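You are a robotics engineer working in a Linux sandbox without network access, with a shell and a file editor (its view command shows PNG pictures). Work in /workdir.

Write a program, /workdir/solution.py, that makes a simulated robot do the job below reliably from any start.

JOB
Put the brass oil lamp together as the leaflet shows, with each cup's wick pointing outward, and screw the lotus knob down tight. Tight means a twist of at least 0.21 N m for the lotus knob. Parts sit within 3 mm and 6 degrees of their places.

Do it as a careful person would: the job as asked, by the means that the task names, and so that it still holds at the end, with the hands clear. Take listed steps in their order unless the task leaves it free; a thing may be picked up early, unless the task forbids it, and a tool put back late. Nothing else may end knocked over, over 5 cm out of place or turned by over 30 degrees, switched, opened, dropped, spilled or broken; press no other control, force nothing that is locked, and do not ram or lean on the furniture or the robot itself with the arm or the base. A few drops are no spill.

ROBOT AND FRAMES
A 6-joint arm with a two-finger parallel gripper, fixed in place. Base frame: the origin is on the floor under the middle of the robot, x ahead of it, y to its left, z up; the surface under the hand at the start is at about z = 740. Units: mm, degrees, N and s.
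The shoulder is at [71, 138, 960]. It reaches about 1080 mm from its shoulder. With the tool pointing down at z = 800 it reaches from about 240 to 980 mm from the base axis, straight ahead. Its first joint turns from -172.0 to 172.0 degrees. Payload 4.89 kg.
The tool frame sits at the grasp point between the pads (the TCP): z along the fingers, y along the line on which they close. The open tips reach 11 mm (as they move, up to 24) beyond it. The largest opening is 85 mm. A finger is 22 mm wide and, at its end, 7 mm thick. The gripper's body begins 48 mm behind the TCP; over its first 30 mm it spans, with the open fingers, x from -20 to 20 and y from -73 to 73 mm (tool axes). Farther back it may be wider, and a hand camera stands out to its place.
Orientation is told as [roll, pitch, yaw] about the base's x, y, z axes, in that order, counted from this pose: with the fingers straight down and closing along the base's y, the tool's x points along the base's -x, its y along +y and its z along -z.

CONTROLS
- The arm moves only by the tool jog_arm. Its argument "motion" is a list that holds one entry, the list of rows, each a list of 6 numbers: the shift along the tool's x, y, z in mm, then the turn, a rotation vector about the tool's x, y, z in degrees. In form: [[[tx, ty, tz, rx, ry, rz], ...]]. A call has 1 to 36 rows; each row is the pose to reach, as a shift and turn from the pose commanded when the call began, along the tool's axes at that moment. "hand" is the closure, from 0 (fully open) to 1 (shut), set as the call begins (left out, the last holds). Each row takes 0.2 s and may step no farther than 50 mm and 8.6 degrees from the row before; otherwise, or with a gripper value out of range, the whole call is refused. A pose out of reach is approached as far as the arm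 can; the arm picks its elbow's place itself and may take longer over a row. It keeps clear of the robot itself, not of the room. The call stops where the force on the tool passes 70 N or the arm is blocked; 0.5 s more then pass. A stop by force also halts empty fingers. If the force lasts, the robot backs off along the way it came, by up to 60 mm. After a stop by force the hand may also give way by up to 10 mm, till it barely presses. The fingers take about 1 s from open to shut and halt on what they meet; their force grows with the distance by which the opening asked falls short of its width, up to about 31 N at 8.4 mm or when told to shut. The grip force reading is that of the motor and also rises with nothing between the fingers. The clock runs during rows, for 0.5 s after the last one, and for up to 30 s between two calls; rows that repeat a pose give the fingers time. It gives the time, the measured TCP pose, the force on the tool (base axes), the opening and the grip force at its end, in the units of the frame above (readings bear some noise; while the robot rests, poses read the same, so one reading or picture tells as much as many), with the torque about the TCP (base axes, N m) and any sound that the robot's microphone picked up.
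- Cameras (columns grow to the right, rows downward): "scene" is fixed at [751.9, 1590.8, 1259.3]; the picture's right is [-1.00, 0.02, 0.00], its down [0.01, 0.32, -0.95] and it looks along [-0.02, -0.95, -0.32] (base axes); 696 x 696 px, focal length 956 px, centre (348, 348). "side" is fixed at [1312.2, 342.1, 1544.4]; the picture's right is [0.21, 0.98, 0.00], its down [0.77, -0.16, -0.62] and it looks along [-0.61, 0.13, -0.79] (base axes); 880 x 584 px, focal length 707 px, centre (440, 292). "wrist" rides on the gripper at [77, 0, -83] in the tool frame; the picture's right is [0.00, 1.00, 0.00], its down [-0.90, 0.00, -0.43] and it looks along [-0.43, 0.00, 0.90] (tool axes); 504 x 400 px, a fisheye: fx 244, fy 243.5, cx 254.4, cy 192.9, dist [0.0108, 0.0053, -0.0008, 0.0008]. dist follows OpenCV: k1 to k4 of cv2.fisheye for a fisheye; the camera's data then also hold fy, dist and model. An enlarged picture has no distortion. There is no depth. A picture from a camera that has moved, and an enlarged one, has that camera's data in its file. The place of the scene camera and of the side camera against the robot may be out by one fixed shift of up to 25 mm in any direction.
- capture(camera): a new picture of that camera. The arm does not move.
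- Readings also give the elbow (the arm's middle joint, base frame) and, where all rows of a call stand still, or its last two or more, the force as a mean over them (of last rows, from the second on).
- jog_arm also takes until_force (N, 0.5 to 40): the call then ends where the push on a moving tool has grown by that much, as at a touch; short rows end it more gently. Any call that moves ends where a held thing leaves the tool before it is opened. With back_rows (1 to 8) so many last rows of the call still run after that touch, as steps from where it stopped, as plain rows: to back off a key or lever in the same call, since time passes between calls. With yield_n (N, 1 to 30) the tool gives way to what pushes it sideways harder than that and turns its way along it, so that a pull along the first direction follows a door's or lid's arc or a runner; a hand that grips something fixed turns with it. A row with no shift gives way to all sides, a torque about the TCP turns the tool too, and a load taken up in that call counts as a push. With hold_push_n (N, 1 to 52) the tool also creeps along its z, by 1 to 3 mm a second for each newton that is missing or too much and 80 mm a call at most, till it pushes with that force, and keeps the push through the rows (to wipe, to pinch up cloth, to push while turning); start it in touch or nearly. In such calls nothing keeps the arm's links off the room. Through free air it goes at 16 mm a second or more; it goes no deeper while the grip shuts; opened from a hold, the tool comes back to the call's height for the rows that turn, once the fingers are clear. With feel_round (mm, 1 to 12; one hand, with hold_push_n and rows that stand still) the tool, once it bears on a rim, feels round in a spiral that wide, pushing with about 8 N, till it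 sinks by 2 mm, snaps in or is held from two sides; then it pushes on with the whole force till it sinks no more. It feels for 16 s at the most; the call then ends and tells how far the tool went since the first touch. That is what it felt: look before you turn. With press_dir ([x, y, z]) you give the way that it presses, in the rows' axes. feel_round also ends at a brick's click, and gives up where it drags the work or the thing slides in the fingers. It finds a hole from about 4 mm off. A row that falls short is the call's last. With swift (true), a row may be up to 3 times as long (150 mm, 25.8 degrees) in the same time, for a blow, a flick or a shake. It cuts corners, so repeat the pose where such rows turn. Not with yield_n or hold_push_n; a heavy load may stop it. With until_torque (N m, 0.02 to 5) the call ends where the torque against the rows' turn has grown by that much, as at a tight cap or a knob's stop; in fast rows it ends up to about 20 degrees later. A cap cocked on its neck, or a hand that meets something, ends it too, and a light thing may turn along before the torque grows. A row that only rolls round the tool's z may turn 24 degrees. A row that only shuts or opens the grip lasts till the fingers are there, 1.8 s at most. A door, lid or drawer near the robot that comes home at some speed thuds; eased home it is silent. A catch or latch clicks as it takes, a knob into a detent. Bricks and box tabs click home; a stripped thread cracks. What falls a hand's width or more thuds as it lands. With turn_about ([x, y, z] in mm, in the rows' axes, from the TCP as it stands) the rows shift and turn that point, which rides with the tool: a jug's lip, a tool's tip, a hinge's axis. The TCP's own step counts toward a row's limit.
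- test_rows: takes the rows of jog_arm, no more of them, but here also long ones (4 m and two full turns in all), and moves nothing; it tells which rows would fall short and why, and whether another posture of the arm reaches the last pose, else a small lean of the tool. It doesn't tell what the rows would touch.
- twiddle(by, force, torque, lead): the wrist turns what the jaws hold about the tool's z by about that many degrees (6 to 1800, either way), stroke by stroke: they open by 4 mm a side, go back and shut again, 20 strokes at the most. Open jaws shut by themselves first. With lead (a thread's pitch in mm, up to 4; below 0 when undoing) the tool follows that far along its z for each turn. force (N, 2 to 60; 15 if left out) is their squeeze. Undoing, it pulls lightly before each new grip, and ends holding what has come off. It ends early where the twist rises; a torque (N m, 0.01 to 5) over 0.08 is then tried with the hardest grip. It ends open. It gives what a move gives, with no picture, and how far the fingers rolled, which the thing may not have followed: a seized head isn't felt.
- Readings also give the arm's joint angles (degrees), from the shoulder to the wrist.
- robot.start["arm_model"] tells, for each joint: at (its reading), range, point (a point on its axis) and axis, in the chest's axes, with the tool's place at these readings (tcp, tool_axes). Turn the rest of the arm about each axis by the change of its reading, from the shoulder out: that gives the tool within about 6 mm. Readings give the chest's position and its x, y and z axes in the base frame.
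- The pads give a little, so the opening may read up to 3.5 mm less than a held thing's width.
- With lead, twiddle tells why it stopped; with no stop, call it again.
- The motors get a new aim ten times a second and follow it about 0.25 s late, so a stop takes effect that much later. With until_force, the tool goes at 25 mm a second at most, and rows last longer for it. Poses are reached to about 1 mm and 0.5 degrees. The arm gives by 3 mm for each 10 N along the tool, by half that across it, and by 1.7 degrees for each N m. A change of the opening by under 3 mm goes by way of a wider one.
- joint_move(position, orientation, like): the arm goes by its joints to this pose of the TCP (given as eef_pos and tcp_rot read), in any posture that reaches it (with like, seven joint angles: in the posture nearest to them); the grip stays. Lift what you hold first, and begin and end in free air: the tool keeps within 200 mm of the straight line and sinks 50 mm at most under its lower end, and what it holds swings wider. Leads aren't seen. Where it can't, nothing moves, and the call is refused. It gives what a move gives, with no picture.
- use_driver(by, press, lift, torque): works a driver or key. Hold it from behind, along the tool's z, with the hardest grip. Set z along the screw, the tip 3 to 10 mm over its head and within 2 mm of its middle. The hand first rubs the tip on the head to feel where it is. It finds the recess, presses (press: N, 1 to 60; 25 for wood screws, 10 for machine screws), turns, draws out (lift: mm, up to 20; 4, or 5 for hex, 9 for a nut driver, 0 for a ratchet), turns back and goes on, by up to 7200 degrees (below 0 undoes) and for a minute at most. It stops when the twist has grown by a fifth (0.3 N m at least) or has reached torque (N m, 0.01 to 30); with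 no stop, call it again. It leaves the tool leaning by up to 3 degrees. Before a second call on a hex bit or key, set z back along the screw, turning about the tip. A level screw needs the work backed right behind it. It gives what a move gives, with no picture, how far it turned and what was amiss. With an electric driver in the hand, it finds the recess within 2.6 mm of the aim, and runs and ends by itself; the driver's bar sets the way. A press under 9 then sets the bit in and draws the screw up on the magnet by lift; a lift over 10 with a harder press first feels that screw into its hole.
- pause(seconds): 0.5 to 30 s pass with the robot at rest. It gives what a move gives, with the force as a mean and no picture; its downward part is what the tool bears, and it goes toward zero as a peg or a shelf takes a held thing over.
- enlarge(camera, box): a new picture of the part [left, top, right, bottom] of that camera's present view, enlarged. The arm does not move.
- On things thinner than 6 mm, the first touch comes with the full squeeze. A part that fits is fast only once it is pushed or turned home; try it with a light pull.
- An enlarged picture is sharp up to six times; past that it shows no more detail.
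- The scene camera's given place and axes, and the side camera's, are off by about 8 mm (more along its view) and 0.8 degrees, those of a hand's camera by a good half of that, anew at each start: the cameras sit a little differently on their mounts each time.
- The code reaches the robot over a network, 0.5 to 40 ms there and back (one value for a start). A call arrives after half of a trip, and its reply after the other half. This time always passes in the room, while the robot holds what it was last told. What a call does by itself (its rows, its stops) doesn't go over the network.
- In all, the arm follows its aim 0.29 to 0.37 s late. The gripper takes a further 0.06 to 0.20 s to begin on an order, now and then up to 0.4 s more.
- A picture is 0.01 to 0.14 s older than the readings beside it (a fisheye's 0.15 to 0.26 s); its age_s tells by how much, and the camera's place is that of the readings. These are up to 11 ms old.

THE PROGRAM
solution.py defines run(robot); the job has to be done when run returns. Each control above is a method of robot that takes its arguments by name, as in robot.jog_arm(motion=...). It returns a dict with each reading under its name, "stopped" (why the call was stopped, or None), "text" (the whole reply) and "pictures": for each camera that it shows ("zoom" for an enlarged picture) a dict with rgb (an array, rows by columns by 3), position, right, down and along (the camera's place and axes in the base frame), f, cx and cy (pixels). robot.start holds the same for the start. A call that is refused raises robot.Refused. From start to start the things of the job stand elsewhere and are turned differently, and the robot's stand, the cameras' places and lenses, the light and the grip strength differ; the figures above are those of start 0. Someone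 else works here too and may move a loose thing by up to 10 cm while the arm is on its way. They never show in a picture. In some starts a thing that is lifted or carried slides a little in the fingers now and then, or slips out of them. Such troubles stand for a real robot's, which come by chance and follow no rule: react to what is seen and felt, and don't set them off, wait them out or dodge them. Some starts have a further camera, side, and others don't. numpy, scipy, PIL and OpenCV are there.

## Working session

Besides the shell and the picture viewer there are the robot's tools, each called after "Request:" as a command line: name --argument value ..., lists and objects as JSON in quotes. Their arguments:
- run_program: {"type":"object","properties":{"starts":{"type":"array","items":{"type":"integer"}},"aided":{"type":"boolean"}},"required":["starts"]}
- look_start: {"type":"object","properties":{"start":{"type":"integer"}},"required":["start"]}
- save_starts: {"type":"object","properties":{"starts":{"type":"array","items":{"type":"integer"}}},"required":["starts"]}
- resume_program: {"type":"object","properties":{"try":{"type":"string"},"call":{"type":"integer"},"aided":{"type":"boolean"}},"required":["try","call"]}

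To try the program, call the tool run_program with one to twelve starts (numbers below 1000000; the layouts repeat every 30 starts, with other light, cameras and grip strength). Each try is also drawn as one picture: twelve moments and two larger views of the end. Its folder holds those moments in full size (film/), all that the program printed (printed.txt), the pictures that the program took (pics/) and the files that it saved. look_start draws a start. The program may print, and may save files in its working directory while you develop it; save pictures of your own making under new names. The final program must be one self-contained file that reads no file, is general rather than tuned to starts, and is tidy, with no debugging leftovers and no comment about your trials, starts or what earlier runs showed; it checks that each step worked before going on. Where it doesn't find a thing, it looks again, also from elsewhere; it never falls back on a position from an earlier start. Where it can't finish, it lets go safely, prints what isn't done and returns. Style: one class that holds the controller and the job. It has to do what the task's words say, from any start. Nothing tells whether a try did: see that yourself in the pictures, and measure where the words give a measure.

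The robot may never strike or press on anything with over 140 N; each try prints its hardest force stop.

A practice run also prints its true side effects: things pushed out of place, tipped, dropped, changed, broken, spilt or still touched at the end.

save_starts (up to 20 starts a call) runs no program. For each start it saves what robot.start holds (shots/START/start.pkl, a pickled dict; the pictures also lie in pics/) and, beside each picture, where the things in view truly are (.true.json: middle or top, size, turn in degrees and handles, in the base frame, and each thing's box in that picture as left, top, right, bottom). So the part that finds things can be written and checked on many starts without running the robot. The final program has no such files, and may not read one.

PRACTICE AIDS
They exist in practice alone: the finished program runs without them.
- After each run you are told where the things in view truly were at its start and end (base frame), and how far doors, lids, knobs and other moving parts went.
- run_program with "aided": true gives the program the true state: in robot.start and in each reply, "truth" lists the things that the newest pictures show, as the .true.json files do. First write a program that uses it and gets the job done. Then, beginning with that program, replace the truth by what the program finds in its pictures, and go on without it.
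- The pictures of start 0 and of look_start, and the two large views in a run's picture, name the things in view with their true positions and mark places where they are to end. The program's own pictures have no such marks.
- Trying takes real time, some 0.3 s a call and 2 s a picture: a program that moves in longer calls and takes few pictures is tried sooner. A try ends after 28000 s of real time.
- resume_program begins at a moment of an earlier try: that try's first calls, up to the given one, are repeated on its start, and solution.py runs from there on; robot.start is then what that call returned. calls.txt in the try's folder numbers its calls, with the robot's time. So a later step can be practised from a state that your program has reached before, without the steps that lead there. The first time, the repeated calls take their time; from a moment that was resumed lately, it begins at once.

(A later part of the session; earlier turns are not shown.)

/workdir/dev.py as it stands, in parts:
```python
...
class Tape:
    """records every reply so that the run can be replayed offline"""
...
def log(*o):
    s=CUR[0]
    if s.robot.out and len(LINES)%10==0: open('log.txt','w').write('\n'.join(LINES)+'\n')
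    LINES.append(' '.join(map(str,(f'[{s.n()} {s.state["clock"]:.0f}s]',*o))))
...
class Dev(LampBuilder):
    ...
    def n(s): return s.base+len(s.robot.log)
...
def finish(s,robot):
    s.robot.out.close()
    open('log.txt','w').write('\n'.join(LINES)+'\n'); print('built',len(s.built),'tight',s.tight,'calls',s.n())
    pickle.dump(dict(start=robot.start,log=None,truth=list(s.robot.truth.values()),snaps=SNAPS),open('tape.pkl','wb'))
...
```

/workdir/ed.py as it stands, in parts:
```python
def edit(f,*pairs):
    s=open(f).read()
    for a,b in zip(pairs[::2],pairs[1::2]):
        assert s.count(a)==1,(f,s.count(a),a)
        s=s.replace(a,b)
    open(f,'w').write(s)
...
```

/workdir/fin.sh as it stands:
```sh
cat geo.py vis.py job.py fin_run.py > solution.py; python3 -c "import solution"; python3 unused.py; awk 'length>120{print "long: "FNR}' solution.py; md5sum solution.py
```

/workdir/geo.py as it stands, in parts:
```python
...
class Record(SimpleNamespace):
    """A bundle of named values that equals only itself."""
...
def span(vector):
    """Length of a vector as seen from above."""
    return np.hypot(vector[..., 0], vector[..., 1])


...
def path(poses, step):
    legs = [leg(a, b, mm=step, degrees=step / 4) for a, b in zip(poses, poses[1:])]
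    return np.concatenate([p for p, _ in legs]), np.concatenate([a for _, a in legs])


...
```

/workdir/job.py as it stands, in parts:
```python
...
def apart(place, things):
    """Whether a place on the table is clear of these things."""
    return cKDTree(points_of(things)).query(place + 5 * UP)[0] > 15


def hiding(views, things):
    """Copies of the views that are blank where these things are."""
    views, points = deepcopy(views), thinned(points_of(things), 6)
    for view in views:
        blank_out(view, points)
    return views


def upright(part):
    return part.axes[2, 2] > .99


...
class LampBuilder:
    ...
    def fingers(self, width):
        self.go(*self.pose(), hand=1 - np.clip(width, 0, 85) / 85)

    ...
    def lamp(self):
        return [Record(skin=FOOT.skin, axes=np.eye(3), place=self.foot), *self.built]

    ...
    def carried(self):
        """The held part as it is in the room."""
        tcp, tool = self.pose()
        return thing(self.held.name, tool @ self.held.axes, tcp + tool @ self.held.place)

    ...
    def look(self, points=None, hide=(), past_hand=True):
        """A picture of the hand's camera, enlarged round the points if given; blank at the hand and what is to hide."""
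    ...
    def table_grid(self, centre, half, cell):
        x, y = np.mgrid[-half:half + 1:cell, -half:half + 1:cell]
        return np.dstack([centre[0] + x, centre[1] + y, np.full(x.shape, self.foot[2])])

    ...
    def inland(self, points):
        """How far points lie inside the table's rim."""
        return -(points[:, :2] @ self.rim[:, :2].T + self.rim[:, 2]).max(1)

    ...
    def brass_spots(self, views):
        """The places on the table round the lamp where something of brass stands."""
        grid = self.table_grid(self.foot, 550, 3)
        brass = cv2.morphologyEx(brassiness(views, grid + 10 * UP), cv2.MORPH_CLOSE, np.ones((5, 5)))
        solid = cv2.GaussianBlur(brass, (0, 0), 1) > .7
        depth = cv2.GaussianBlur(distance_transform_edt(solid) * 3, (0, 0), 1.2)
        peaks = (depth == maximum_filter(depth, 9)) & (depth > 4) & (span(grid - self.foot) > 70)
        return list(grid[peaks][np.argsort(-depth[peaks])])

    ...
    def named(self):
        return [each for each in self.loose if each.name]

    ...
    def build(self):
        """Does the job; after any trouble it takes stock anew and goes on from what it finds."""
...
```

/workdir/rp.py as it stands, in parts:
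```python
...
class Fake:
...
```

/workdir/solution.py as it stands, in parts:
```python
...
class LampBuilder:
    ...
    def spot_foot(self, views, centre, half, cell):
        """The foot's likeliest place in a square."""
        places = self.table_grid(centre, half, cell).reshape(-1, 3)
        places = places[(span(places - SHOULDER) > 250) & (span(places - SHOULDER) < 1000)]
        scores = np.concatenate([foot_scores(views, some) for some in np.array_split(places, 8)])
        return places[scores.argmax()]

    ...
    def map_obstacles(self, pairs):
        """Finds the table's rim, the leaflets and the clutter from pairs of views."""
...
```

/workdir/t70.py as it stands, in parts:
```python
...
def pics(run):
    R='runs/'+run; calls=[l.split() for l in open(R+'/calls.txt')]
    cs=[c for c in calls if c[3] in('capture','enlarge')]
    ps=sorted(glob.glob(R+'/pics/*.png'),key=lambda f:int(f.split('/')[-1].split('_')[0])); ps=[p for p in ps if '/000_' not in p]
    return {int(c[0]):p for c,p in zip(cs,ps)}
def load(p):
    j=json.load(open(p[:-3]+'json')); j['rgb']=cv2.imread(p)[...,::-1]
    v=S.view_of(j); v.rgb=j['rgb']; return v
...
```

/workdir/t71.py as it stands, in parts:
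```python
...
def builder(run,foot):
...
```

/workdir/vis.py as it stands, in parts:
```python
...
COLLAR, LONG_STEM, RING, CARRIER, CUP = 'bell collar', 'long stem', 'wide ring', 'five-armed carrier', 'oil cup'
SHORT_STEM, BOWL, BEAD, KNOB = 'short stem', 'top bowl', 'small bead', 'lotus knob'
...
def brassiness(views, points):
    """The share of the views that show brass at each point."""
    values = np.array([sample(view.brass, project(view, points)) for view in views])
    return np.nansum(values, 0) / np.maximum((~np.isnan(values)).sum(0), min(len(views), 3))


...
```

```bash
cd /workdir; cat dev.py dev_run.py fin_run.py; cat ed.py; ls runs/042_start6; head -30 runs/042_start6/log.txt | cut -c1-220
```

```text
import pickle,time,os,traceback
class Tape:
    """records every reply so that the run can be replayed offline"""
    def __init__(s,robot): s.r=robot; s.start=robot.start; s.Refused=robot.Refused; s.log=[]; s.truth={}; s.see(robot.start); s.out=None
    def see(s,r):
        for t in r.get('truth') or []:
            old=[k for k in s.truth if k[0]==t['name'] and (t['name'] not in('oil cup','leaflet') or span(np.array(k[1])-t['centre'])<30)]
            for k in old: del s.truth[k]
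            s.truth[t['name'],tuple(t['centre'])]=t
    def __getattr__(s,n):
        def call(**k):
            r=getattr(s.r,n)(**k); s.see(r); s.log.append((n,k,r) if not s.out else None); s.out and pickle.dump((n,k,r),s.out); return r
        return call
def R(x,n=1): return np.round(np.asarray(x,float),n).tolist()
def org(t): return np.array(t['centre'])-6*(t['name']==CARRIER)*heading(t['yaw']-90)-6.5*(t['name']==CUP)*heading(t['yaw'])
LINES=[]; SNAPS={}; CUR=[]
def log(*o):
    s=CUR[0]
    if s.robot.out and len(LINES)%10==0: open('log.txt','w').write('\n'.join(LINES)+'\n')
    LINES.append(' '.join(map(str,(f'[{s.n()} {s.state["clock"]:.0f}s]',*o))))
_fit,_fit_part,_fit_tumbled=fit,fit_part,fit_tumbled
import sys
def caller(): return sys._getframe(2).f_code.co_name
def fit(views,shape,axes,place,*a,**k):
    f=_fit(views,shape,axes,place,*a,**k); c=caller()
    if c in('track_foot','fit_lamp','tighten','check_grip','check_pegs'):
        t=f'{c[-4:]}{R(f[1]-place)}' + (f'r{R(rotvec(f[0]@axes.T)[2])}' if c=='fit_lamp' else '')+f'm{f[2]:.2f}'
        if c=='check_pegs': t=f'c{f[2]:.2f}/{brassiness(views,f[1]+circle(15,24)).mean():.2f}'
        LINES[-1]+=' '+t.replace(', ',',')
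    return f
def fit_part(views,name,axes,place,*a,**k):
    f=_fit_part(views,name,axes,place,*a,**k); c=caller(); s=CUR[0]
    if c=='take': log('seen',R(f[1]-place,2),R(f[2],2),'dyaw',R(rotvec(f[0]@axes.T)[2]))
    if c=='set_wicks':
        t=s.near(CUP,f[1]); LINES[-1]+=f" w{wrap(bearing(f[0][:,0])-bearing(f[1]-s.foot)):.1f}"+(f"(t{wrap(t['yaw']-bearing(f[1]-s.foot)):.1f})" if t else '')
    return f
def fit_tumbled(views,name,place):
    f=_fit_tumbled(views,name,place); t=CUR[0].near(name,f[1])
    log('tumbled',name,len(views),R(f[1]),'tilt',R(np.degrees(np.arccos(min(f[0][2,2],1))),0),'m',R(f[2],2),t and (t['centre'],t['tilt'])); return f
import io
class Pk(pickle.Pickler):
    def persistent_id(s,o): return 'R' if o is Record else None
class Un(pickle.Unpickler):
    def persistent_load(s,i): return Record
class Dev(LampBuilder):
    base=0
    def __init__(s,r): super().__init__(r); CUR[:]=[s]; log('start')
    def n(s): return s.base+len(s.robot.log)
    def snap(s): f=io.BytesIO(); Pk(f).dump({k:v for k,v in s.__dict__.items() if k not in('robot','base')}); SNAPS[s.n()]=f.getvalue()
    def near(s,name,p):
        ts=[t for t in s.robot.truth.values() if t['name']==name]
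        return min(ts,key=lambda t:np.linalg.norm(org(t)-p)) if ts else None
    def survey(s): s.tr(super().survey)
    def assemble(s): s.tr(super().assemble)
    def tr(s,f,*a):
        try: f(*a)
        except Trouble: raise
        except Exception: log('EXC',traceback.format_exc()); print('EXC',traceback.format_exc()[-400:]); raise
    def back_off(s): log('TROUBLE',list(s.troubles.items())[-3:],s.state['stopped']); s.snap(); super().back_off()
    def take_stock(s,wider):
        s.snap(); log('stock begins'); s.tr(super().take_stock,wider); s.snap(); T=list(s.robot.truth.values()); o=[]
        for p in s.loose if T else ():
            t=min(T,key=lambda t:span(org(t)-p.place))
            if upright(p) and p.name not in(DIE,BARREL) and (p.name or t['name'] in KIT and t['tilt']<5) and (p.name!=t['name'] or span(org(t)-p.place)>2.5 or p.name==CUP and abs(wrap(bearing(p.axes[:,0])-t['yaw']))>5): o+=['WRONG',p.name,R(p.place),R(bearing(p.axes[:,0])),t['name'],t['centre'],t['yaw'],t['tilt']]
        log('stock',len(s.loose),[(e.name,R(e.place[:2],0)) for e in without(s.loose,*s.parts())],'missing',s.missing(),*o)
        if o: print(*o)
    def take(s,way):
        s.snap(); log('take',way.part.name,R(way.part.place,0),'room',R(way.room,2),'tilt',R(-np.degrees(np.arcsin(way.axes[2,0]))*1,0),'yaw',R(bearing(way.axes[:,1])-90,0),'' if upright(way.part) else f'FALLEN {way.part.axes[2,2]:.2f}>{way.end[2,2]:.2f}')
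        super().take(way); LINES[-1]+=f" held {s.state['gripper_width']} {s.state['grasp_force']}"
    def grip(s,way):
        try: super().grip(way)
        finally: LINES[-1]+=f" grip {s.state['gripper_width']} {s.state['wrist_force']}"
    def sink(s,place,axes,force=4,gentle=9):
        ok=super().sink(place,axes,force,gentle); c=caller2()
        if c in('enter','put') and (gentle or not ok or c=='put'): log(c,'miss',R(s.pose()[0]-place),s.state['wrist_force'],'' if ok else 'STOP')
        return ok
    def put(s,seat,axes):
        log('put',s.held.name,R(seat.place,0),seat.depth); super().put(seat,axes)
    def check_rod(s):
        log('rod'); n=len(s.built); super().check_rod()
        if len(s.built)>n:
            b=s.built[-1]; t=s.near(b.name,b.place); LINES[-1]+=f" ON {b.name} {t and (t['tilt'],t['foot_top_z'][0])}"
        s.snap()
    def slide(s,l,pinch,axes,place):
        s.snap(); log('SLIDE',R((place-l.place)@l.axes,0),R(rotvec(axes@l.axes.T)[2],0),'pinch',pinch.at[1])
        try: super().slide(l,pinch,axes,place)
        finally:
            s.look(); t=s.near('leaflet',l.place+52*l.axes[:,0]+133*UP); log('slid',R(l.place+52*l.axes[:,0],0),R(bearing(l.axes[:,1]),0),t and (t['centre'],t['yaw'],t['tilt']))
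    def check_pegs(s):
        log('pegs'); super().check_pegs(); s.snap()
    def screw(s,angle):
        r=super().screw(angle); log('screw',angle,r,s.state['eef_pos'][2],s.state.get('fingers rolled'),s.state['stopped']); return r
    def orbit(s,pose,centre,a,b,lift=0,**k):
        r=super().orbit(pose,centre,a,b,lift,**k)
        if k or a==0: log('orbit',R(a),R(b),r,R(wrap(bearing(s.pose()[1][:,1])-bearing(pose[1][:,1]))),s.state['wrist_force'],s.state['wrist_torque'])
        return r
def caller2(): return sys._getframe(2).f_code.co_name
def finish(s,robot):
    s.robot.out.close()
    open('log.txt','w').write('\n'.join(LINES)+'\n'); print('built',len(s.built),'tight',s.tight,'calls',s.n())
    pickle.dump(dict(start=robot.start,log=None,truth=list(s.robot.truth.values()),snaps=SNAPS),open('tape.pkl','wb'))
def resumed(robot,run,n):
    s=Dev.__new__(Dev); s.__dict__.update(Un(io.BytesIO(pickle.load(open(f'/workdir/runs/{run}/tape.pkl','rb'))['snaps'][n])).load())
    s.robot=Tape(robot); s.base=n; CUR[:]=[s]
    if 'eef_pos' in robot.start: s.state=robot.start
    log('resumed'); return s
def run(robot):
    s=Dev(Tape(robot)); s.robot.out=open('calls.pkl','wb')
    try: s.build()
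    except Exception: print(traceback.format_exc()[-700:])
    finally: finish(s,robot)


def run(robot):
    LampBuilder(robot).build()
def edit(f,*pairs):
    s=open(f).read()
    for a,b in zip(pairs[::2],pairs[1::2]):
        assert s.count(a)==1,(f,s.count(a),a)
        s=s.replace(a,b)
    open(f,'w').write(s)
def between(f,a,b,new):
    s=open(f).read(); i=s.index(a); j=s.index(b,i) if b else len(s)
    open(f,'w').write(s[:i]+new+s[j:])
calls.pkl
calls.txt
film
film.png
log.txt
pics
printed.txt
solution.py
tape.pkl
twist.txt
[0 0s] start
[69 110s] stock begins foot[0.1,0.2,0.0]m0.77
[120 168s] stock 16 missing []
[120 168s] take bell collar [851.0, -270.0, 740.0] room 1.0 tilt 36.0 yaw -126.0 
[123 182s] seen [-0.2, 0.34, 0.0] 0.77 dyaw 0.0 grip 43.7 [0.2, 0.4, 0.6] held 43.7 24.9
[128 192s] put bell collar [620.0, -171.0, 770.0] 200.0 lamp[0.1,-0.0,0.0]r0.0m0.95
[135 203s] enter miss [-0.3, 0.1, -0.5] [0.0, -0.4, -2.6] 
[136 211s] put miss [-0.3, -0.4, 1.0] [0.9, 3.1, -1.3] 
[137 214s] put miss [-0.2, 0.6, 0.5] [0.0, -0.4, 1.5] 
[139 217s] rod foot[0.2,-0.1,0.0]m0.90 ON bell collar (0, 770.0)
[141 223s] take long stem [820.0, -393.0, 740.0] room 1.0 tilt 36.0 yaw -72.0 
[143 230s] seen [-0.68, 0.03, 0.0] 0.78 dyaw 0.0 grip 24.8 [-0.2, 0.4, 0.1] held 24.8 24.7
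[148 239s] put long stem [620.0, -171.0, 794.0] 176.0 lamp[-0.5,0.2,0.0]r0.0m0.95
[155 250s] enter miss [-0.5, -0.3, 0.2] [0.3, -0.3, -1.4] 
[156 257s] put miss [-1.0, 0.6, -2.9] [1.5, 0.9, -1.1] 
[157 259s] put miss [-0.2, -0.0, 2.6] [-2.1, -0.5, -1.7] 
[159 262s] rod foot[-0.2,-0.2,0.0]m0.87 ON long stem (0, 794.0)
[161 267s] take wide ring [710.0, -304.0, 740.0] room 1.0 tilt -28.0 yaw 42.0 
[163 272s] seen [-0.57, -0.24, 0.0] 0.97 dyaw 0.0 grip 36.9 [-1.6, 0.5, 0.9] held 36.9 24.4
[168 282s] put wide ring [620.0, -172.0, 844.0] 126.0 lamp[-0.1,0.1,0.0]r0.0m0.98
[176 293s] enter miss [-0.2, 0.4, -0.5] [0.8, -0.2, -1.3] 
[177 299s] put miss [0.2, 0.3, 2.2] [-1.2, 0.4, -1.5] 
[178 301s] put miss [-0.1, 0.2, 0.4] [-0.2, 0.3, 0.1] STOP
[180 304s] rod foot[0.3,-0.0,0.0]m0.81 ON wide ring (0, 844.0)
[182 307s] take five-armed carrier [546.0, -429.0, 740.0] room 1.0 tilt 20.0 yaw 66.0 
[184 312s] seen [0.29, 0.66, 0.0] 0.8 dyaw 0.0 grip 26.8 [-0.7, 0.9, 0.6] held 26.8 39.6
[189 321s] put five-armed carrier [620.0, -172.0, 862.0] 108.0 lamp[-0.3,0.0,0.0]r0.0m0.98
[197 332s] enter miss [-1.0, 0.9, -0.2] [0.0, -0.5, -2.9] 
[198 337s] put miss [0.1, 0.1, -0.6] [-3.4, 3.9, -0.8] 
[199 339s] put miss [-0.8, -0.3, 1.2] [0.4, 2.5, -1.9] 
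```

```bash
cd /workdir && cp solution.py /tmp/keep_final.py && sed -i 's/def screw(s,angle):/def screw(s,angle,torque):/; s/r=super().screw(angle);/r=super().screw(angle,torque);/' dev.py && cat geo.py vis.py job.py dev.py dev_run.py > devsol.py && cat > t72.py <<'EOF'
import sys,re,glob,os,numpy as np,cv2,pickle,rp
import devsol as S
from scipy.ndimage import distance_transform_edt, maximum_filter
out=[]
for R in sorted(glob.glob('runs/03[3-5]*')+glob.glob('runs/04[0-3]*')):
    if not os.path.exists(R+'/tape.pkl') or not os.path.exists(R+'/calls.pkl'): continue
    L=open(R+'/log.txt').read()
    begins=[int(x) for x in re.findall(r'\[(\d+) \d+s\] stock begins',L)]; ends=[int(x) for x in re.findall(r'\[(\d+) \d+s\] stock \d',L)]
    T=rp.load(R[5:])
    for e in ends:
        b=max(x for x in begins if x<e)
        s=rp.at(S,T,e)
        caps=[i for i in range(b,e) if T['log'][i][0]=='capture'][:10]
        truth=list(s.robot.truth.values())
        above=[]
        for i in caps:
            s.state=T['log'][i-1][2]; s.robot=S.Tape(rp.Fake(T,i)); above.append(s.look())
        above=S.hiding(above,s.lamp()+[S.Record(skin=S.PRINT,axes=x.axes,place=x.place) for x in s.leaflets])
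        def spots(views):
            grid=s.table_grid(s.foot,550,3)
            brass=cv2.morphologyEx(S.brassiness(views,grid+10*S.UP),cv2.MORPH_CLOSE,np.ones((5,5)))
            solid=cv2.GaussianBlur(brass,(0,0),1)>.7
            depth=cv2.GaussianBlur(distance_transform_edt(solid)*3,(0,0),1.2)
            peaks=(depth==maximum_filter(depth,9))&(depth>.8)&(S.span(grid-s.foot)>70)
            return grid[peaks],depth[peaks]
        g,d=spots(above)
        bead=[p for p in s.loose if p.name==S.BEAD]
        bd=d[S.span(g-bead[0].place).argmin()] if bead else -1
        g,d=spots(S.hiding(above,s.named()))
        o=[]
        for p,k in zip(g,d):
            if k<=4 and S.apart(p,[x for x in s.loose if x.name not in(S.DIE,S.BARREL)]):
                t=min(truth,key=lambda t:S.span(np.array(t['centre'])-p))
                o.append(f"{k:.1f}@{S.span(p-s.foot):.0f},in{s.inland(p[None])[0]:.0f},{t['name'][:12]}{S.span(np.array(t['centre'])-p):.0f}")
        print(R[5:],e,f'bead {bd:.1f}','strangers',len(s.loose)-len(s.named()),o,flush=True)
EOF
timeout 560 python3 t72.py 2>&1 | cut -c1-260
```

```text
041_start1 129 bead 6.2 strangers 4 []
041_start1 396 bead 5.9 strangers 4 []
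041_start1 523 bead 5.9 strangers 4 []
041_start1 630 bead 6.2 strangers 4 []
041_start1 738 bead 6.3 strangers 4 []
041_start47 127 bead 6.2 strangers 3 []
042_start3 125 bead 6.3 strangers 3 ['1.0@447,in306,wooden pisto48']
042_start6 120 bead 6.7 strangers 3 []
042_start6 359 bead 6.8 strangers 3 []
042_start6 431 bead 6.8 strangers 3 []
042_start6 576 bead 6.7 strangers 3 []
043_start15 128 bead 6.9 strangers 1 []
043_start15 343 bead 6.8 strangers 1 []
043_start15 555 bead 6.7 strangers 1 []
043_start19 176 bead 5.8 strangers 2 []
043_start9 128 bead 6.3 strangers 1 []
043_start9 287 bead 6.3 strangers 1 []
```

```bash
cd /workdir && cat > t73.py <<'EOF'
import sys,glob,os,numpy as np,cv2
from scipy.ndimage import distance_transform_edt, maximum_filter
import solution as S
from t70 import pics,load
from t71 import builder
for R in sorted(glob.glob('runs/'+sys.argv[1])):
    run=R[5:]
    if not os.path.exists(R+'/pics') : continue
    P=pics(run)
    if len(P)<50: continue
    sc=[c for c in P if 'scene' in P[c]]
    b=S.LampBuilder.__new__(S.LampBuilder); b.foot=S.TABLE*S.UP
    caps=[c for c in sorted(P) if 'wrist' in P[c]]
    if len(sc)>1: continue
    f=b.spot_foot([load(P[sc[0]])],S.SHOULDER,1000,10)
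    f=b.spot_foot([load(P[c]) for c in caps[:20:2]],f,100,5)
    b,view=builder(run,f); b.built=[]; b.loose=[]
    b.map_obstacles([(view(a),view(c)) for a,c in zip(caps[:20:2],caps[1:20:2])])
    above=S.hiding([view(c) for c in caps[20:30]],b.lamp()+[S.Record(skin=S.PRINT,axes=x.axes,place=x.place) for x in b.leaflets])
    grid=b.table_grid(b.foot,550,3)
    brass=cv2.morphologyEx(S.brassiness(above,grid+10*S.UP),cv2.MORPH_CLOSE,np.ones((5,5)))
    solid=cv2.GaussianBlur(brass,(0,0),1)>.7
    depth=cv2.GaussianBlur(distance_transform_edt(solid)*3,(0,0),1.2)
    peaks=(depth==maximum_filter(depth,9))&(depth>.8)&(S.span(grid-b.foot)>70)
    print(run,peaks.sum(),np.sort(depth[peaks])[:6].round(1),[(round(d,1),int(S.span(g-b.foot)),int(b.inland(g[None])[0])) for g,d in zip(grid[peaks],depth[peaks]) if d<4],flush=True)
EOF
(timeout 560 python3 t73.py '04[45]*' | grep -v calib > /tmp/a.txt 2>&1 &  timeout 560 python3 t73.py '03[79]*' | grep -v calib > /tmp/b.txt 2>&1; wait); cat /tmp/b.txt /tmp/a.txt | sed 's/np.float64//g'
```

```text
044_start112 22 [5.2 5.5 6.  6.  6.1 6.1] []
044_start113 21 [5.2 5.3 5.4 5.7 5.9 6.1] []
044_start115 21 [4.1 5.  5.1 5.2 5.2 5.4] []
044_start117 22 [3.3 3.5 5.2 5.5 5.6 6.1] [((3.5), 384, 283), ((3.3), 368, 277)]
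045_start118 22 [5.5 5.6 5.6 5.6 5.6 6.5] []
045_start119 22 [2.6 5.4 5.4 5.5 5.6 5.6] [((2.6), 574, 209)]
045_start120 23 [0.8 2.7 5.2 5.2 5.3 5.4] [((0.8), 645, 172), ((2.7), 651, 108)]
045_start121 22 [3.2 3.2 4.6 5.1 5.4 5.4] [((3.2), 492, 253), ((3.2), 429, 106)]
045_start122 22 [1.  1.  5.  5.1 5.2 5.2] [((1.0), 437, 283), ((1.0), 434, 283)]
045_start123 21 [5.  5.1 5.6 5.7 5.8 6.4] []
```

```bash
cd /workdir && cp job.py old/job_D.py && cp vis.py old/vis_D.py && python3 - <<'EOF'
from ed import edit
edit('job.py',"& (depth > 4) & (span(grid - self.foot) > 70)","& (depth > 2) & (span(grid - self.foot) > 70)")
EOF
grep -n "def leg" -A22 geo.py; cat > dev_fault.py <<'EOF'
class Faulty(Dev):
    fuse=None; drops=0
    def take(s,way):
        rng=np.random.default_rng(int(abs(way.part.place[0])*1000)+s.n()); name=way.part.name
        p={BEAD:.7,CUP:.2,KNOB:.5,BOWL:.5,SHORT_STEM:.4}.get(name,.25)
        again=any(k[0]==len(s.built) for k,v in s.troubles.items() if v)
        s.fuse=int(rng.choice([rng.integers(1,4),rng.integers(3,12)])) if rng.random()<p and not again and upright(way.part) else None
        super().take(way)
    def enter(s,seat,axes): s.fuse=None; super().enter(seat,axes)
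    def follow(s,places,axes,rest=0,start=None,**o):
        if s.held and s.fuse is not None and not o:
            if s.fuse<len(places):
                k=s.fuse; s.fuse=None
                if k: super().follow(places[:k],axes[:k])
                held=s.held; log('DROP',held.name,R(s.carried().place-s.foot,0)); print('DROP',held.name,R(s.carried().place-s.foot,0)); s.held=None
                super().follow(places[k:],axes[k:],rest,hand=1-min(held.width+9,85)/85)
                s.held=held; s.fingers(held.width-4); log('still held'); return True
            s.fuse-=len(places)
        return super().follow(places,axes,rest,start,**o)
def run(robot):
    s=Faulty(Tape(robot)); s.robot.out=open('calls.pkl','wb')
    try: s.build()
    except Exception: print(traceback.format_exc()[-700:])
    finally: finish(s,robot)
EOF
cat geo.py vis.py job.py dev.py dev_fault.py > solution.py; python3 -c "import solution"
```

```text
108:def leg(start, end, mm=32, degrees=7):
109-    """Poses from start to end, swinging round the robot and rolling the way that the wrist allows."""
110-    (p0, a0), (p1, a1) = start, end
111-    swing, _, roll, _, _ = posture(np.array([p0, p1]), np.array([a0, a1]))
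112-    spin = bearing(a1[:, 1]) - bearing(a0[:, 1])
113-    spin += 360 * np.round((wrap(swing[1] - swing[0]) - (roll[1] - roll[0]) - spin) / 360)
114-    lean = rotvec(turn(-spin * UP) @ a1 @ a0.T)
115-    polar = np.array([(span(p - SHOULDER), bearing(p - SHOULDER), p[2]) for p in (p0, p1)])
116-    change = polar[1] - polar[0]
117-    change[1] = wrap(change[1])
118-    length = np.linalg.norm(change * [1, np.radians(polar[:, 0].max()), 1])
119-    count = int(1 + max(length / mm, np.hypot(spin, np.linalg.norm(lean)) / degrees))
120-    share = np.arange(1, count + 1)[:, None] / count
121-    radius, angle, z = (polar[0] + share * change).T
122-    places = SHOULDER * [1, 1, 0] + radius[:, None] * heading(angle) + z[:, None] * UP
123-    return places, turn(share * spin * UP) @ turn(share * lean) @ a0
124-
125-
126-def path(poses, step):
127-    legs = [leg(a, b, mm=step, degrees=step / 4) for a, b in zip(poses, poses[1:])]
128-    return np.concatenate([p for p, _ in legs]), np.concatenate([a for _, a in legs])
129-
130-
```

Request:
run_program --starts '[2,3,6,9,13,21]' --aided true

```text
start 2: the program ran to its end; ended at 2000 s after 1057 calls; force stops 0; side effects: none; picture: runs/046_start2/film.png
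truly, at the start (base frame, mm): lamp foot middle [316.0, 813.0, 855.0], turned 176.0 degrees; bell collar middle [432.0, 844.0, 752.0], turned 35.0 degrees; long stem middle [448.0, 737.0, 765.0], turned 142.0 degrees; wide ring middle [534.0, 873.0, 749.0], turned 55.0 degrees; five-armed carrier middle [503.0, 616.0, 751.0], turned 10.0 degrees; short stem middle [275.0, 510.0, 758.0], turned 124.0 degrees; top bowl middle [355.0, 662.0, 753.0], turned -101.0 degrees; small bead middle [75.0, 632.0, 747.0], turned 179.0 degrees; oil cup middle [245.0, 698.0, 754.0], turned 138.0 degrees; oil cup middle [156.0, 742.0, 754.0], turned -74.0 degrees; oil cup middle [-17.0, 789.0, 754.0], turned -80.0 degrees; oil cup middle [153.0, 611.0, 754.0], turned 99.0 degrees; oil cup middle [200.0, 832.0, 754.0], turned 0.0 degrees; lotus knob middle [44.0, 748.0, 766.0], turned 84.0 degrees; wooden piston middle [-80.0, 630.0, 776.0], turned 0.0 degrees; star die middle [-70.0, 545.0, 748.0], turned 0.0 degrees
truly, at the end (base frame, mm): lamp foot middle [316.0, 813.0, 855.0], turned 176.0 degrees; bell collar middle [316.0, 814.0, 782.0], turned 25.0 degrees; long stem middle [316.0, 813.0, 819.0], turned 140.0 degrees; wide ring middle [316.0, 814.0, 853.0], turned 60.0 degrees; five-armed carrier middle [314.0, 807.0, 873.0], turned -22.0 degrees; short stem middle [317.0, 813.0, 902.0], turned 123.0 degrees; top bowl middle [317.0, 813.0, 933.0], turned -101.0 degrees; small bead middle [316.0, 813.0, 953.0], turned -176.0 degrees; oil cup middle [370.0, 767.0, 881.0], turned -40.0 degrees; oil cup middle [246.0, 817.0, 881.0], turned 176.0 degrees; oil cup middle [300.0, 881.0, 881.0], turned 105.0 degrees; oil cup middle [376.0, 850.0, 881.0], turned 33.0 degrees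; oil cup middle [290.0, 748.0, 881.0], turned -113.0 degrees; lotus knob middle [316.0, 813.0, 986.0], turned 50.0 degrees
Trouble: the bell collar is not where it was.
DROP wide ring [202.0, 58.0, 81.0]
Trouble: the wide ring slipped out of the fingers.
Trouble: the oil cup slipped out of the fingers.
DROP oil cup [-161.0, -66.0, 56.0]
Trouble: the oil cup slipped out of the fingers.
DROP short stem [-43.0, -302.0, 28.0]
Trouble: the short stem slipped out of the fingers.
DROP small bead [-131.0, -81.0, 193.0]
Trouble: the small bead slipped out of the fingers.
DROP lotus knob [-274.0, -66.0, 82.0]
Trouble: the lotus knob slipped out of the fingers.
The lamp is built and its knob is tight.
built 13 tight True calls 1057

start 3: the program ran to its end; ended at 1354 s after 678 calls; force stops 0; side effects: none; picture: runs/046_start3/film.png
truly, at the start (base frame, mm): lamp foot middle [193.0, 773.0, 855.0], turned -42.0 degrees; bell collar middle [405.0, 814.0, 752.0], turned -52.0 degrees; long stem middle [371.0, 726.0, 765.0], turned 66.0 degrees; wide ring middle [437.0, 727.0, 749.0], turned -4.0 degrees; five-armed carrier middle [368.0, 576.0, 751.0], turned 175.0 degrees; short stem middle [249.0, 643.0, 758.0], turned 118.0 degrees; top bowl middle [179.0, 549.0, 753.0], turned 179.0 degrees; small bead middle [25.0, 619.0, 747.0], turned 129.0 degrees; oil cup middle [49.0, 841.0, 754.0], turned -123.0 degrees; oil cup middle [-1.0, 751.0, 754.0], turned 52.0 degrees; oil cup middle [-39.0, 553.0, 754.0], turned -12.0 degrees; oil cup middle [-84.0, 779.0, 754.0], turned -90.0 degrees; oil cup middle [40.0, 527.0, 754.0], turned -84.0 degrees; lotus knob middle [-56.0, 660.0, 766.0], turned -124.0 degrees; leaflet middle [161.0, 362.0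, 873.0], turned 178.0 degrees; star die middle [-170.0, 545.0, 748.0], turned 0.0 degrees
truly, at the end (base frame, mm): lamp foot middle [193.0, 773.0, 855.0], turned -43.0 degrees; bell collar middle [193.0, 773.0, 782.0], turned -48.0 degrees; long stem middle [194.0, 773.0, 819.0], turned 7.0 degrees; wide ring middle [194.0, 773.0, 853.0], turned -3.0 degrees; five-armed carrier middle [191.0, 778.0, 873.0], turned -156.0 degrees; short stem middle [194.0, 773.0, 902.0], turned 115.0 degrees; top bowl middle [194.0, 773.0, 933.0], turned 175.0 degrees; small bead middle [194.0, 773.0, 953.0], turned 130.0 degrees; oil cup middle [179.0, 703.0, 881.0], turned -101.0 degrees; oil cup middle [164.0, 837.0, 881.0], turned 114.0 degrees; oil cup middle [254.0, 738.0, 881.0], turned -29.0 degrees; oil cup middle [123.0, 764.0, 881.0], turned -174.0 degrees; oil cup middle [245.0, 820.0, 881.0], turned 43.0 degrees; lotus knob middle [193.0, 773.0, 986.0], turned -156.0 degrees
DROP long stem [99.0, -18.0, 180.0]
Trouble: the long stem slipped out of the fingers.
DROP top bowl [-13.0, -225.0, 27.0]
Trouble: the top bowl slipped out of the fingers.
DROP small bead [-170.0, -152.0, 29.0]
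Trouble: the small bead slipped out of the fingers.
The lamp is built and its knob is tight.
built 13 tight True calls 678

start 6: the program ran to its end; ended at 2287 s after 1194 calls; force stops 0; side effects: none; picture: runs/046_start6/film.png
truly, at the start (base frame, mm): lamp foot middle [619.0, -171.0, 855.0], turned -27.0 degrees; bell collar middle [851.0, -270.0, 752.0], turned -164.0 degrees; long stem middle [820.0, -393.0, 765.0], turned -148.0 degrees; wide ring middle [710.0, -305.0, 749.0], turned 155.0 degrees; five-armed carrier middle [551.0, -426.0, 751.0], turned 111.0 degrees; short stem middle [755.0, -190.0, 758.0], turned -74.0 degrees; top bowl middle [528.0, 25.0, 753.0], turned 90.0 degrees; small bead middle [601.0, 90.0, 747.0], turned 132.0 degrees; oil cup middle [687.0, -25.0, 754.0], turned -2.0 degrees; oil cup middle [756.0, -5.0, 754.0], turned -83.0 degrees; oil cup middle [843.0, -135.0, 754.0], turned 65.0 degrees; oil cup middle [761.0, 78.0, 754.0], turned -6.0 degrees; oil cup middle [756.0, -376.0, 754.0], turned -86.0 degrees; lotus knob middle [845.0, 67.0, 766.0], turned 154.0 degrees; wooden piston middle [630.0, 180.0, 776.0], turned -90.0 degrees; press barrel middle [715.0, 180.0, 768.0], turned -90.0 degrees
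truly, at the end (base frame, mm): lamp foot middle [619.0, -172.0, 855.0], turned -27.0 degrees; bell collar middle [620.0, -172.0, 782.0], turned -159.0 degrees; long stem middle [619.0, -172.0, 819.0], turned -145.0 degrees; wide ring middle [619.0, -171.0, 853.0], turned -79.0 degrees; five-armed carrier middle [625.0, -170.0, 873.0], turned 107.0 degrees; short stem middle [619.0, -171.0, 902.0], turned -78.0 degrees; top bowl middle [620.0, -171.0, 933.0], turned 94.0 degrees; small bead middle [620.0, -171.0, 953.0], turned 125.0 degrees; oil cup middle [687.0, -152.0, 881.0], turned 14.0 degrees; oil cup middle [576.0, -228.0, 881.0], turned -127.0 degrees; oil cup middle [659.0, -230.0, 881.0], turned -56.0 degrees; oil cup middle [621.0, -101.0, 881.0], turned 89.0 degrees; oil cup middle [553.0, -148.0, 881.0], turned 160.0 degrees; lotus knob middle [619.0, -172.0, 986.0], turned 178.0 degrees
DROP bell collar [231.0, -100.0, 70.0]
Trouble: the bell collar slipped out of the fingers.
Trouble: the wide ring slipped out of the fingers.
Trouble: the wide ring is not on the lamp.
Trouble: the wide ring was not found.
DROP oil cup [105.0, 100.0, 140.0]
Trouble: the oil cup slipped out of the fingers.
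DROP oil cup [42.0, 176.0, 59.0]
Trouble: the oil cup slipped out of the fingers.
DROP short stem [132.0, -18.0, 81.0]
Trouble: the short stem slipped out of the fingers.
DROP small bead [-20.0, 262.0, 61.0]
Trouble: the small bead slipped out of the fingers.
DROP lotus knob [226.0, 236.0, 82.0]
Trouble: the lotus knob slipped out of the fingers.
The lamp is built and its knob is tight.
built 13 tight True calls 1194

start 9: the program ran to its end; ended at 1838 s after 991 calls; force stops 0; side effects: none; picture: runs/046_start9/film.png
truly, at the start (base frame, mm): lamp foot middle [300.0, 705.0, 855.0], turned -180.0 degrees; bell collar middle [259.0, 850.0, 752.0], turned -91.0 degrees; long stem middle [487.0, 736.0, 765.0], turned -5.0 degrees; wide ring middle [420.0, 783.0, 749.0], turned -83.0 degrees; five-armed carrier middle [481.0, 563.0, 751.0], turned 171.0 degrees; short stem middle [470.0, 841.0, 758.0], turned -155.0 degrees; top bowl middle [328.0, 528.0, 753.0], turned -46.0 degrees; small bead middle [186.0, 647.0, 747.0], turned -43.0 degrees; oil cup middle [25.0, 638.0, 754.0], turned 111.0 degrees; oil cup middle [36.0, 772.0, 754.0], turned -120.0 degrees; oil cup middle [47.0, 493.0, 754.0], turned 46.0 degrees; oil cup middle [193.0, 805.0, 754.0], turned 88.0 degrees; oil cup middle [204.0, 530.0, 754.0], turned -45.0 degrees; lotus knob middle [121.0, 760.0, 766.0], turned -36.0 degrees; star die middle [-70.0, 545.0, 748.0], turned 0.0 degrees; leaflet middle [334.0, 341.0, 873.0], turned 175.0 degrees
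truly, at the end (base frame, mm): lamp foot middle [300.0, 705.0, 855.0], turned 180.0 degrees; bell collar middle [300.0, 705.0, 782.0], turned -92.0 degrees; long stem middle [301.0, 705.0, 819.0], turned -5.0 degrees; wide ring middle [301.0, 705.0, 853.0], turned -4.0 degrees; five-armed carrier middle [298.0, 710.0, 873.0], turned -163.0 degrees; short stem middle [300.0, 704.0, 902.0], turned -151.0 degrees; top bowl middle [300.0, 705.0, 933.0], turned -46.0 degrees; small bead middle [301.0, 705.0, 953.0], turned -78.0 degrees; oil cup middle [229.0, 705.0, 881.0], turned 178.0 degrees; oil cup middle [279.0, 771.0, 881.0], turned 107.0 degrees; oil cup middle [356.0, 663.0, 881.0], turned -37.0 degrees; oil cup middle [278.0, 638.0, 881.0], turned -108.0 degrees; oil cup middle [358.0, 745.0, 881.0], turned 36.0 degrees; lotus knob middle [300.0, 705.0, 986.0], turned -90.0 degrees
DROP wide ring [119.0, 78.0, 30.0]
Trouble: the wide ring slipped out of the fingers.
Trouble: the wide ring is not on the lamp.
Trouble: the wide ring was not found.
Trouble: the wide ring was not found.
Trouble: the fingers did not close on the five-armed carrier.
DROP small bead [-77.0, -37.0, 203.0]
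Trouble: the small bead slipped out of the fingers.
DROP lotus knob [-180.0, 56.0, 28.0]
Trouble: the lotus knob slipped out of the fingers.
The lamp is built and its knob is tight.
built 13 tight True calls 991

start 13: the program ran to its end; ended at 1891 s after 954 calls; force stops 0; side effects: none; picture: runs/046_start13/film.png
truly, at the start (base frame, mm): lamp foot middle [357.0, 722.0, 855.0], turned -179.0 degrees; bell collar middle [634.0, 799.0, 752.0], turned -27.0 degrees; long stem middle [606.0, 680.0, 765.0], turned -101.0 degrees; wide ring middle [539.0, 862.0, 749.0], turned 88.0 degrees; five-armed carrier middle [584.0, 542.0, 751.0], turned 3.0 degrees; short stem middle [407.0, 489.0, 758.0], turned 106.0 degrees; top bowl middle [414.0, 581.0, 753.0], turned -144.0 degrees; small bead middle [475.0, 844.0, 747.0], turned 93.0 degrees; oil cup middle [482.0, 698.0, 754.0], turned 10.0 degrees; oil cup middle [220.0, 616.0, 754.0], turned -161.0 degrees; oil cup middle [196.0, 791.0, 754.0], turned 106.0 degrees; oil cup middle [261.0, 544.0, 754.0], turned 133.0 degrees; oil cup middle [472.0, 781.0, 754.0], turned 95.0 degrees; lotus knob middle [153.0, 652.0, 766.0], turned -143.0 degrees; wooden piston middle [20.0, 630.0, 776.0], turned 0.0 degrees; press barrel middle [20.0, 715.0, 768.0], turned 0.0 degrees
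truly, at the end (base frame, mm): lamp foot middle [357.0, 722.0, 855.0], turned -179.0 degrees; bell collar middle [358.0, 721.0, 782.0], turned -64.0 degrees; long stem middle [357.0, 722.0, 819.0], turned -101.0 degrees; wide ring middle [358.0, 722.0, 853.0], turned 88.0 degrees; five-armed carrier middle [355.0, 715.0, 873.0], turned -23.0 degrees; short stem middle [358.0, 722.0, 902.0], turned -162.0 degrees; top bowl middle [357.0, 721.0, 933.0], turned -143.0 degrees; small bead middle [357.0, 722.0, 953.0], turned 88.0 degrees; oil cup middle [411.0, 675.0, 881.0], turned -40.0 degrees; oil cup middle [287.0, 727.0, 881.0], turned 175.0 degrees; oil cup middle [341.0, 789.0, 881.0], turned 102.0 degrees; oil cup middle [330.0, 656.0, 881.0], turned -113.0 degrees; oil cup middle [417.0, 757.0, 881.0], turned 31.0 degrees; lotus knob middle [357.0, 722.0, 986.0], turned -167.0 degrees
DROP bell collar [277.0, 77.0, 44.0]
Trouble: the bell collar slipped out of the fingers.
Trouble: the fingers did not close on the long stem.
DROP five-armed carrier [182.0, -127.0, 116.0]
Trouble: the five-armed carrier slipped out of the fingers.
DROP short stem [27.0, -80.0, 233.0]
Trouble: the short stem slipped out of the fingers.
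DROP small bead [117.0, 121.0, 57.0]
Trouble: the small bead slipped out of the fingers.
DROP lotus knob [-206.0, -70.0, 83.0]
Trouble: the lotus knob slipped out of the fingers.
The lamp is built and its knob is tight.
built 13 tight True calls 954

start 21: the program ran to its end; ended at 1679 s after 925 calls; force stops 0; side effects: lamp bowl on the floor; lamp stem was dropped, not set down; lamp bowl was dropped, not set down; picture: runs/046_start21/film.png
truly, at the start (base frame, mm): lamp foot middle [539.0, -502.0, 855.0], turned 136.0 degrees; bell collar middle [471.0, -338.0, 752.0], turned -1.0 degrees; long stem middle [555.0, -236.0, 765.0], turned 128.0 degrees; wide ring middle [594.0, -181.0, 749.0], turned 98.0 degrees; five-armed carrier middle [689.0, -346.0, 751.0], turned -3.0 degrees; short stem middle [398.0, -401.0, 758.0], turned 0.0 degrees; top bowl middle [681.0, -564.0, 753.0], turned 48.0 degrees; small bead middle [537.0, -732.0, 747.0], turned -122.0 degrees; oil cup middle [400.0, -713.0, 754.0], turned 130.0 degrees; oil cup middle [216.0, -530.0, 754.0], turned -66.0 degrees; oil cup middle [637.0, -633.0, 754.0], turned 152.0 degrees; oil cup middle [324.0, -656.0, 754.0], turned -172.0 degrees; oil cup middle [454.0, -653.0, 754.0], turned -43.0 degrees; lotus knob middle [302.0, -456.0, 766.0], turned -81.0 degrees; brass die middle [180.0, -661.0, 748.0], turned 45.0 degrees; press barrel middle [251.0, -718.0, 768.0], turned 45.0 degrees
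truly, at the end (base frame, mm): lamp foot middle [539.0, -502.0, 855.0], turned 136.0 degrees; bell collar middle [539.0, -503.0, 782.0], turned -10.0 degrees; long stem middle [540.0, -502.0, 819.0], turned -58.0 degrees; wide ring middle [539.0, -501.0, 853.0], turned 95.0 degrees; five-armed carrier middle [539.0, -508.0, 873.0], turned 4.0 degrees; short stem middle [539.0, -502.0, 902.0], turned -10.0 degrees; top bowl middle [1905.0, 440.0, 13.0], turned -111.0 degrees; small bead middle [537.0, -732.0, 747.0], turned -122.0 degrees; oil cup middle [576.0, -441.0, 881.0], turned 57.0 degrees; oil cup middle [544.0, -572.0, 881.0], turned -86.0 degrees; oil cup middle [493.0, -448.0, 881.0], turned 128.0 degrees; oil cup middle [474.0, -528.0, 881.0], turned -159.0 degrees; oil cup middle [608.0, -518.0, 881.0], turned -14.0 degrees; lotus knob middle [302.0, -456.0, 766.0], turned -81.0 degrees
DROP long stem [25.0, 198.0, 120.0]
Trouble: the long stem slipped out of the fingers.
DROP five-armed carrier [129.0, 134.0, 108.0]
Trouble: the five-armed carrier slipped out of the fingers.
DROP top bowl [93.0, -37.0, 239.0]
Trouble: the top bowl slipped out of the fingers.
Trouble: the top bowl was not found.
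Trouble: the top bowl was not found.
Trouble: the top bowl was not found.
Trouble: the top bowl was not found.
Not done: top bowl, small bead, lotus knob, tightening the knob
built 10 tight False calls 925
```

```bash
cd /workdir; for r in 6 9; do echo == $r; grep -n -i -B1 -A14 "put wide ring" runs/046_start$r/log.txt | cut -c1-230; done; grep -B4 -A4 "did not close" runs/046_start9/log.txt | cut -c1-250 | head -12; grep -B4 -A4 "did not close" runs/046_start13/log.txt | cut -c1-250| head -12
```

```text
== 6
29-[226 356s] seen [-0.37, 0.13, 0.0] 0.97 dyaw 0.0 grip 39.6 [0.3, -0.3, 0.1] held 39.6 0.1
30:[231 365s] put wide ring [620.0, -172.0, 844.0] 126.0
31-[232 366s] TROUBLE [((0, 'the bell collar slipped out of the fingers'), 1), ((2, 'the wide ring slipped out of the fingers'), 1)] stopped in row 3: the held thing left the tool; the commanded pose is now the measured one
32-[233 368s] stock begins foot[-0.0,0.3,0.0]m0.80
33-[254 406s] rod
34-[254 406s] pegs
35-[295 457s] tumbled wide ring 4 [793.6, -361.8, 740.0] tilt 1.0 m 0.87 ([794.0, -362.0, 749.0], 180)
36-[295 457s] stock 14 [('press die', [806.0, 191.0]), ('press barrel', [715.0, 180.0]), (None, [631.0, 182.0])] missing []
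37-[295 457s] take wide ring [794.0, -362.0, 740.0] room 0.95 tilt -28.0 yaw -186.0 
38-[297 463s] seen [0.34, -0.52, 0.0] 0.99 dyaw 0.0 grip 37.3 [-0.1, -0.4, 1.0] held 37.3 23.6
39:[302 472s] put wide ring [620.0, -171.0, 844.0] 126.0 lamp[-0.1,-0.0,0.0]r0.0m0.98
40-[310 484s] enter miss [0.8, -0.2, -0.2] [0.2, 0.0, -1.0] 
41-[311 489s] put miss [0.3, 0.2, 1.5] [-0.3, 0.3, -1.2] 
42-[312 491s] put miss [-0.9, -0.3, 0.7] [0.0, -0.3, 0.9] STOP
43-[314 494s] rod foot[0.0,-0.2,0.0]m0.88
44-[317 502s] TROUBLE [((0, 'the bell collar slipped out of the fingers'), 1), ((2, 'the wide ring slipped out of the fingers'), 1), ((2, 'the wide ring is not on the lamp'), 1)] None
45-[318 504s] stock begins foot[0.0,0.2,0.0]m0.78
46-[338 538s] rod foot[-0.0,0.1,0.0]m0.85
47-[341 548s] pegs
48-[382 605s] tumbled wide ring 4 [634.3, 178.7, 736.0] tilt 8.0 m 0.22 ([619.0, -171.0, 853.0], 180)
49-[382 605s] stock 13 [('press die', [806.0, 191.0]), ('press barrel', [716.0, 180.0]), (None, [631.0, 182.0])] missing ['wide ring']
50-[382 605s] TROUBLE [((2, 'the wide ring slipped out of the fingers'), 1), ((2, 'the wide ring is not on the lamp'), 1), ((2, 'the wide ring was not found'), 1)] None
51-[383 610s] stock begins foot[-0.0,-0.1,0.0]m0.78
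52-[404 649s] rod foot[0.3,-0.2,0.0]m0.86 ON wide ring (180, 844.0)
53-[406 652s] pegs
== 9
30-[270 431s] seen [0.24, 0.1, 0.0] 0.99 dyaw 0.0 grip 37.0 [0.7, 0.8, 1.2] held 37.0 18.1
31:[275 441s] put wide ring [300.0, 705.0, 844.0] 126.0 lamp[-0.0,-0.2,0.0]r0.0m0.98
32-[281 450s] enter miss [-0.0, 0.3, 0.0] [0.2, 0.0, -2.1] 
33-[282 455s] put miss [-1.3, 0.7, 0.2] [3.2, 0.9, 0.3] 
34-[283 458s] put miss [0.3, 0.3, 1.0] [0.1, -0.4, -2.8] STOP
35-[285 460s] rod foot[0.1,-0.3,0.0]m0.89
36-[287 464s] TROUBLE [((2, 'the wide ring slipped out of the fingers'), 1), ((2, 'the wide ring is not on the lamp'), 1)] None
37-[288 467s] stock begins foot[-0.1,0.2,0.0]m0.77
38-[309 504s] rod foot[-0.1,0.0,0.0]m0.88
39-[311 510s] pegs
40-[356 571s] tumbled wide ring 4 [-76.0, 633.2, 735.9] tilt 11.0 m 0.22 ([300.0, 705.0, 853.0], 180)
41-[356 571s] stock 13 [('press barrel', [-80.0, 715.0]), ('press die', [-90.0, 805.0]), (None, [-79.0, 629.0])] missing ['wide ring']
42-[356 571s] TROUBLE [((2, 'the wide ring slipped out of the fingers'), 1), ((2, 'the wide ring is not on the lamp'), 1), ((2, 'the wide ring was not found'), 1)] None
43-[357 575s] stock begins foot[0.2,0.0,0.0]m0.77
44-[378 612s] rod foot[0.2,-0.1,0.0]m0.90
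45-[381 621s] pegs
[455 742s] pegs
[491 776s] stock 13 [('press barrel', [-80.0, 715.0]), ('press die', [-90.0, 805.0]), (None, [-76.0, 632.0])] missing []
[491 776s] take five-armed carrier [480.0, 557.0, 740.0] room 1.0 tilt 20.0 yaw -78.0 
[493 784s] seen [-0.15, -0.19, 0.0] 0.84 dyaw -0.0 grip 0.2 [0.8, -0.3, 0.7]
[496 790s] TROUBLE [((2, 'the wide ring is not on the lamp'), 1), ((2, 'the wide ring was not found'), 2), ((3, 'the fingers did not close on the five-armed carrier'), 1)] None
[499 795s] stock begins foot[0.1,0.2,0.0]m0.78
[520 835s] rod
[520 835s] pegs
[567 893s] tumbled five-armed carrier 4 [458.2, 507.0, 740.3] tilt 0.0 m 0.79 ([459.0, 513.0, 751.0], 0)
--
[733 1192s] take small bead [186.0, 647.0, 740.0] room 1.0 tilt -0.0 yaw -258.0 
[737 1198s] seen [-0.21, 0.17, 0.0] 0.84 dyaw 0.0 grip 24.5 [0.5, 0.0, -0.2] held 24.5 17.8
[252 415s] put miss [0.6, -0.1, 0.3] [0.8, 0.7, -0.9] 
[254 419s] rod foot[0.3,0.0,0.0]m0.95 ON bell collar (0, 770.0)
[256 422s] take long stem [607.0, 680.0, 740.0] room 1.0 tilt 36.0 yaw 6.0 
[258 427s] seen [-0.04, 0.37, 0.0] 0.78 dyaw 0.0 grip 0.0 [-0.4, -0.5, -1.2]
[261 434s] TROUBLE [((0, 'the bell collar slipped out of the fingers'), 1), ((1, 'the fingers did not close on the long stem'), 1)] None
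[264 439s] stock begins foot[-0.3,-0.0,0.0]m0.72
[285 477s] rod
[285 477s] pegs
[331 536s] tumbled long stem 4 [569.1, 742.0, 740.0] tilt 0.0 m 0.82 ([569.0, 742.0, 765.0], 0)
--
[372 622s] take five-armed carrier [584.0, 548.0, 740.0] room 1.0 tilt 20.0 yaw 18.0 
[374 628s] seen [-0.03, 0.7, 0.0] 0.77 dyaw 0.1 grip 25.2 [0.7, -0.1, 0.1] held 24.5 24.7
```

```bash
cd /workdir && grep -h "ON wide ring" runs/046_start*/log.txt; cat > t74.py <<'EOF'
import rp,cv2,numpy as np
ims=[]
for run,cs in (('046_start6',(225,296,314,338,404)),('046_start9',(269,285,309,378,452)),('046_start3',None),('046_start13',None)):
    T=rp.load(run)
    if cs is None:
        import re
        L=open(f'runs/{run}/log.txt').read()
        cs=[int(re.findall(r'\[(\d+) \d+s\] take wide ring',L)[0]),int(re.findall(r'\[(\d+) \d+s\] rod.*ON wide ring',L)[0])]
    for c in cs:
        i=next(i for i in range(c,c+12) if T['log'][i][0]=='enlarge')
        im=cv2.resize(T['log'][i][2]['pictures']['zoom']['rgb'][...,::-1],(380,380),interpolation=cv2.INTER_AREA).copy()
        cv2.putText(im,f'{run} {i}',(4,14),0,.45,(0,255,255),1); ims.append(im)
while len(ims)%5: ims.append(ims[0]*0)
cv2.imwrite('v/a.png',np.vstack([np.hstack(ims[i:i+5]) for i in range(0,len(ims),5)]))
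EOF
python3 t74.py
```

```text
[370 616s] rod foot[0.0,-0.2,0.0]m0.87 ON wide ring (0, 844.0)
[355 570s] rod foot[0.2,0.0,0.0]m0.87 ON wide ring (0, 844.0)
[304 505s] rod foot[0.4,-0.1,0.0]m0.83 ON wide ring (0, 844.0)
[289 488s] rod foot[-0.0,-0.2,0.0]m0.87 ON wide ring (0, 844.0)
[404 649s] rod foot[0.3,-0.2,0.0]m0.86 ON wide ring (180, 844.0)
[453 739s] rod foot[-0.1,-0.3,0.0]m0.88 ON wide ring (180, 844.0)
```

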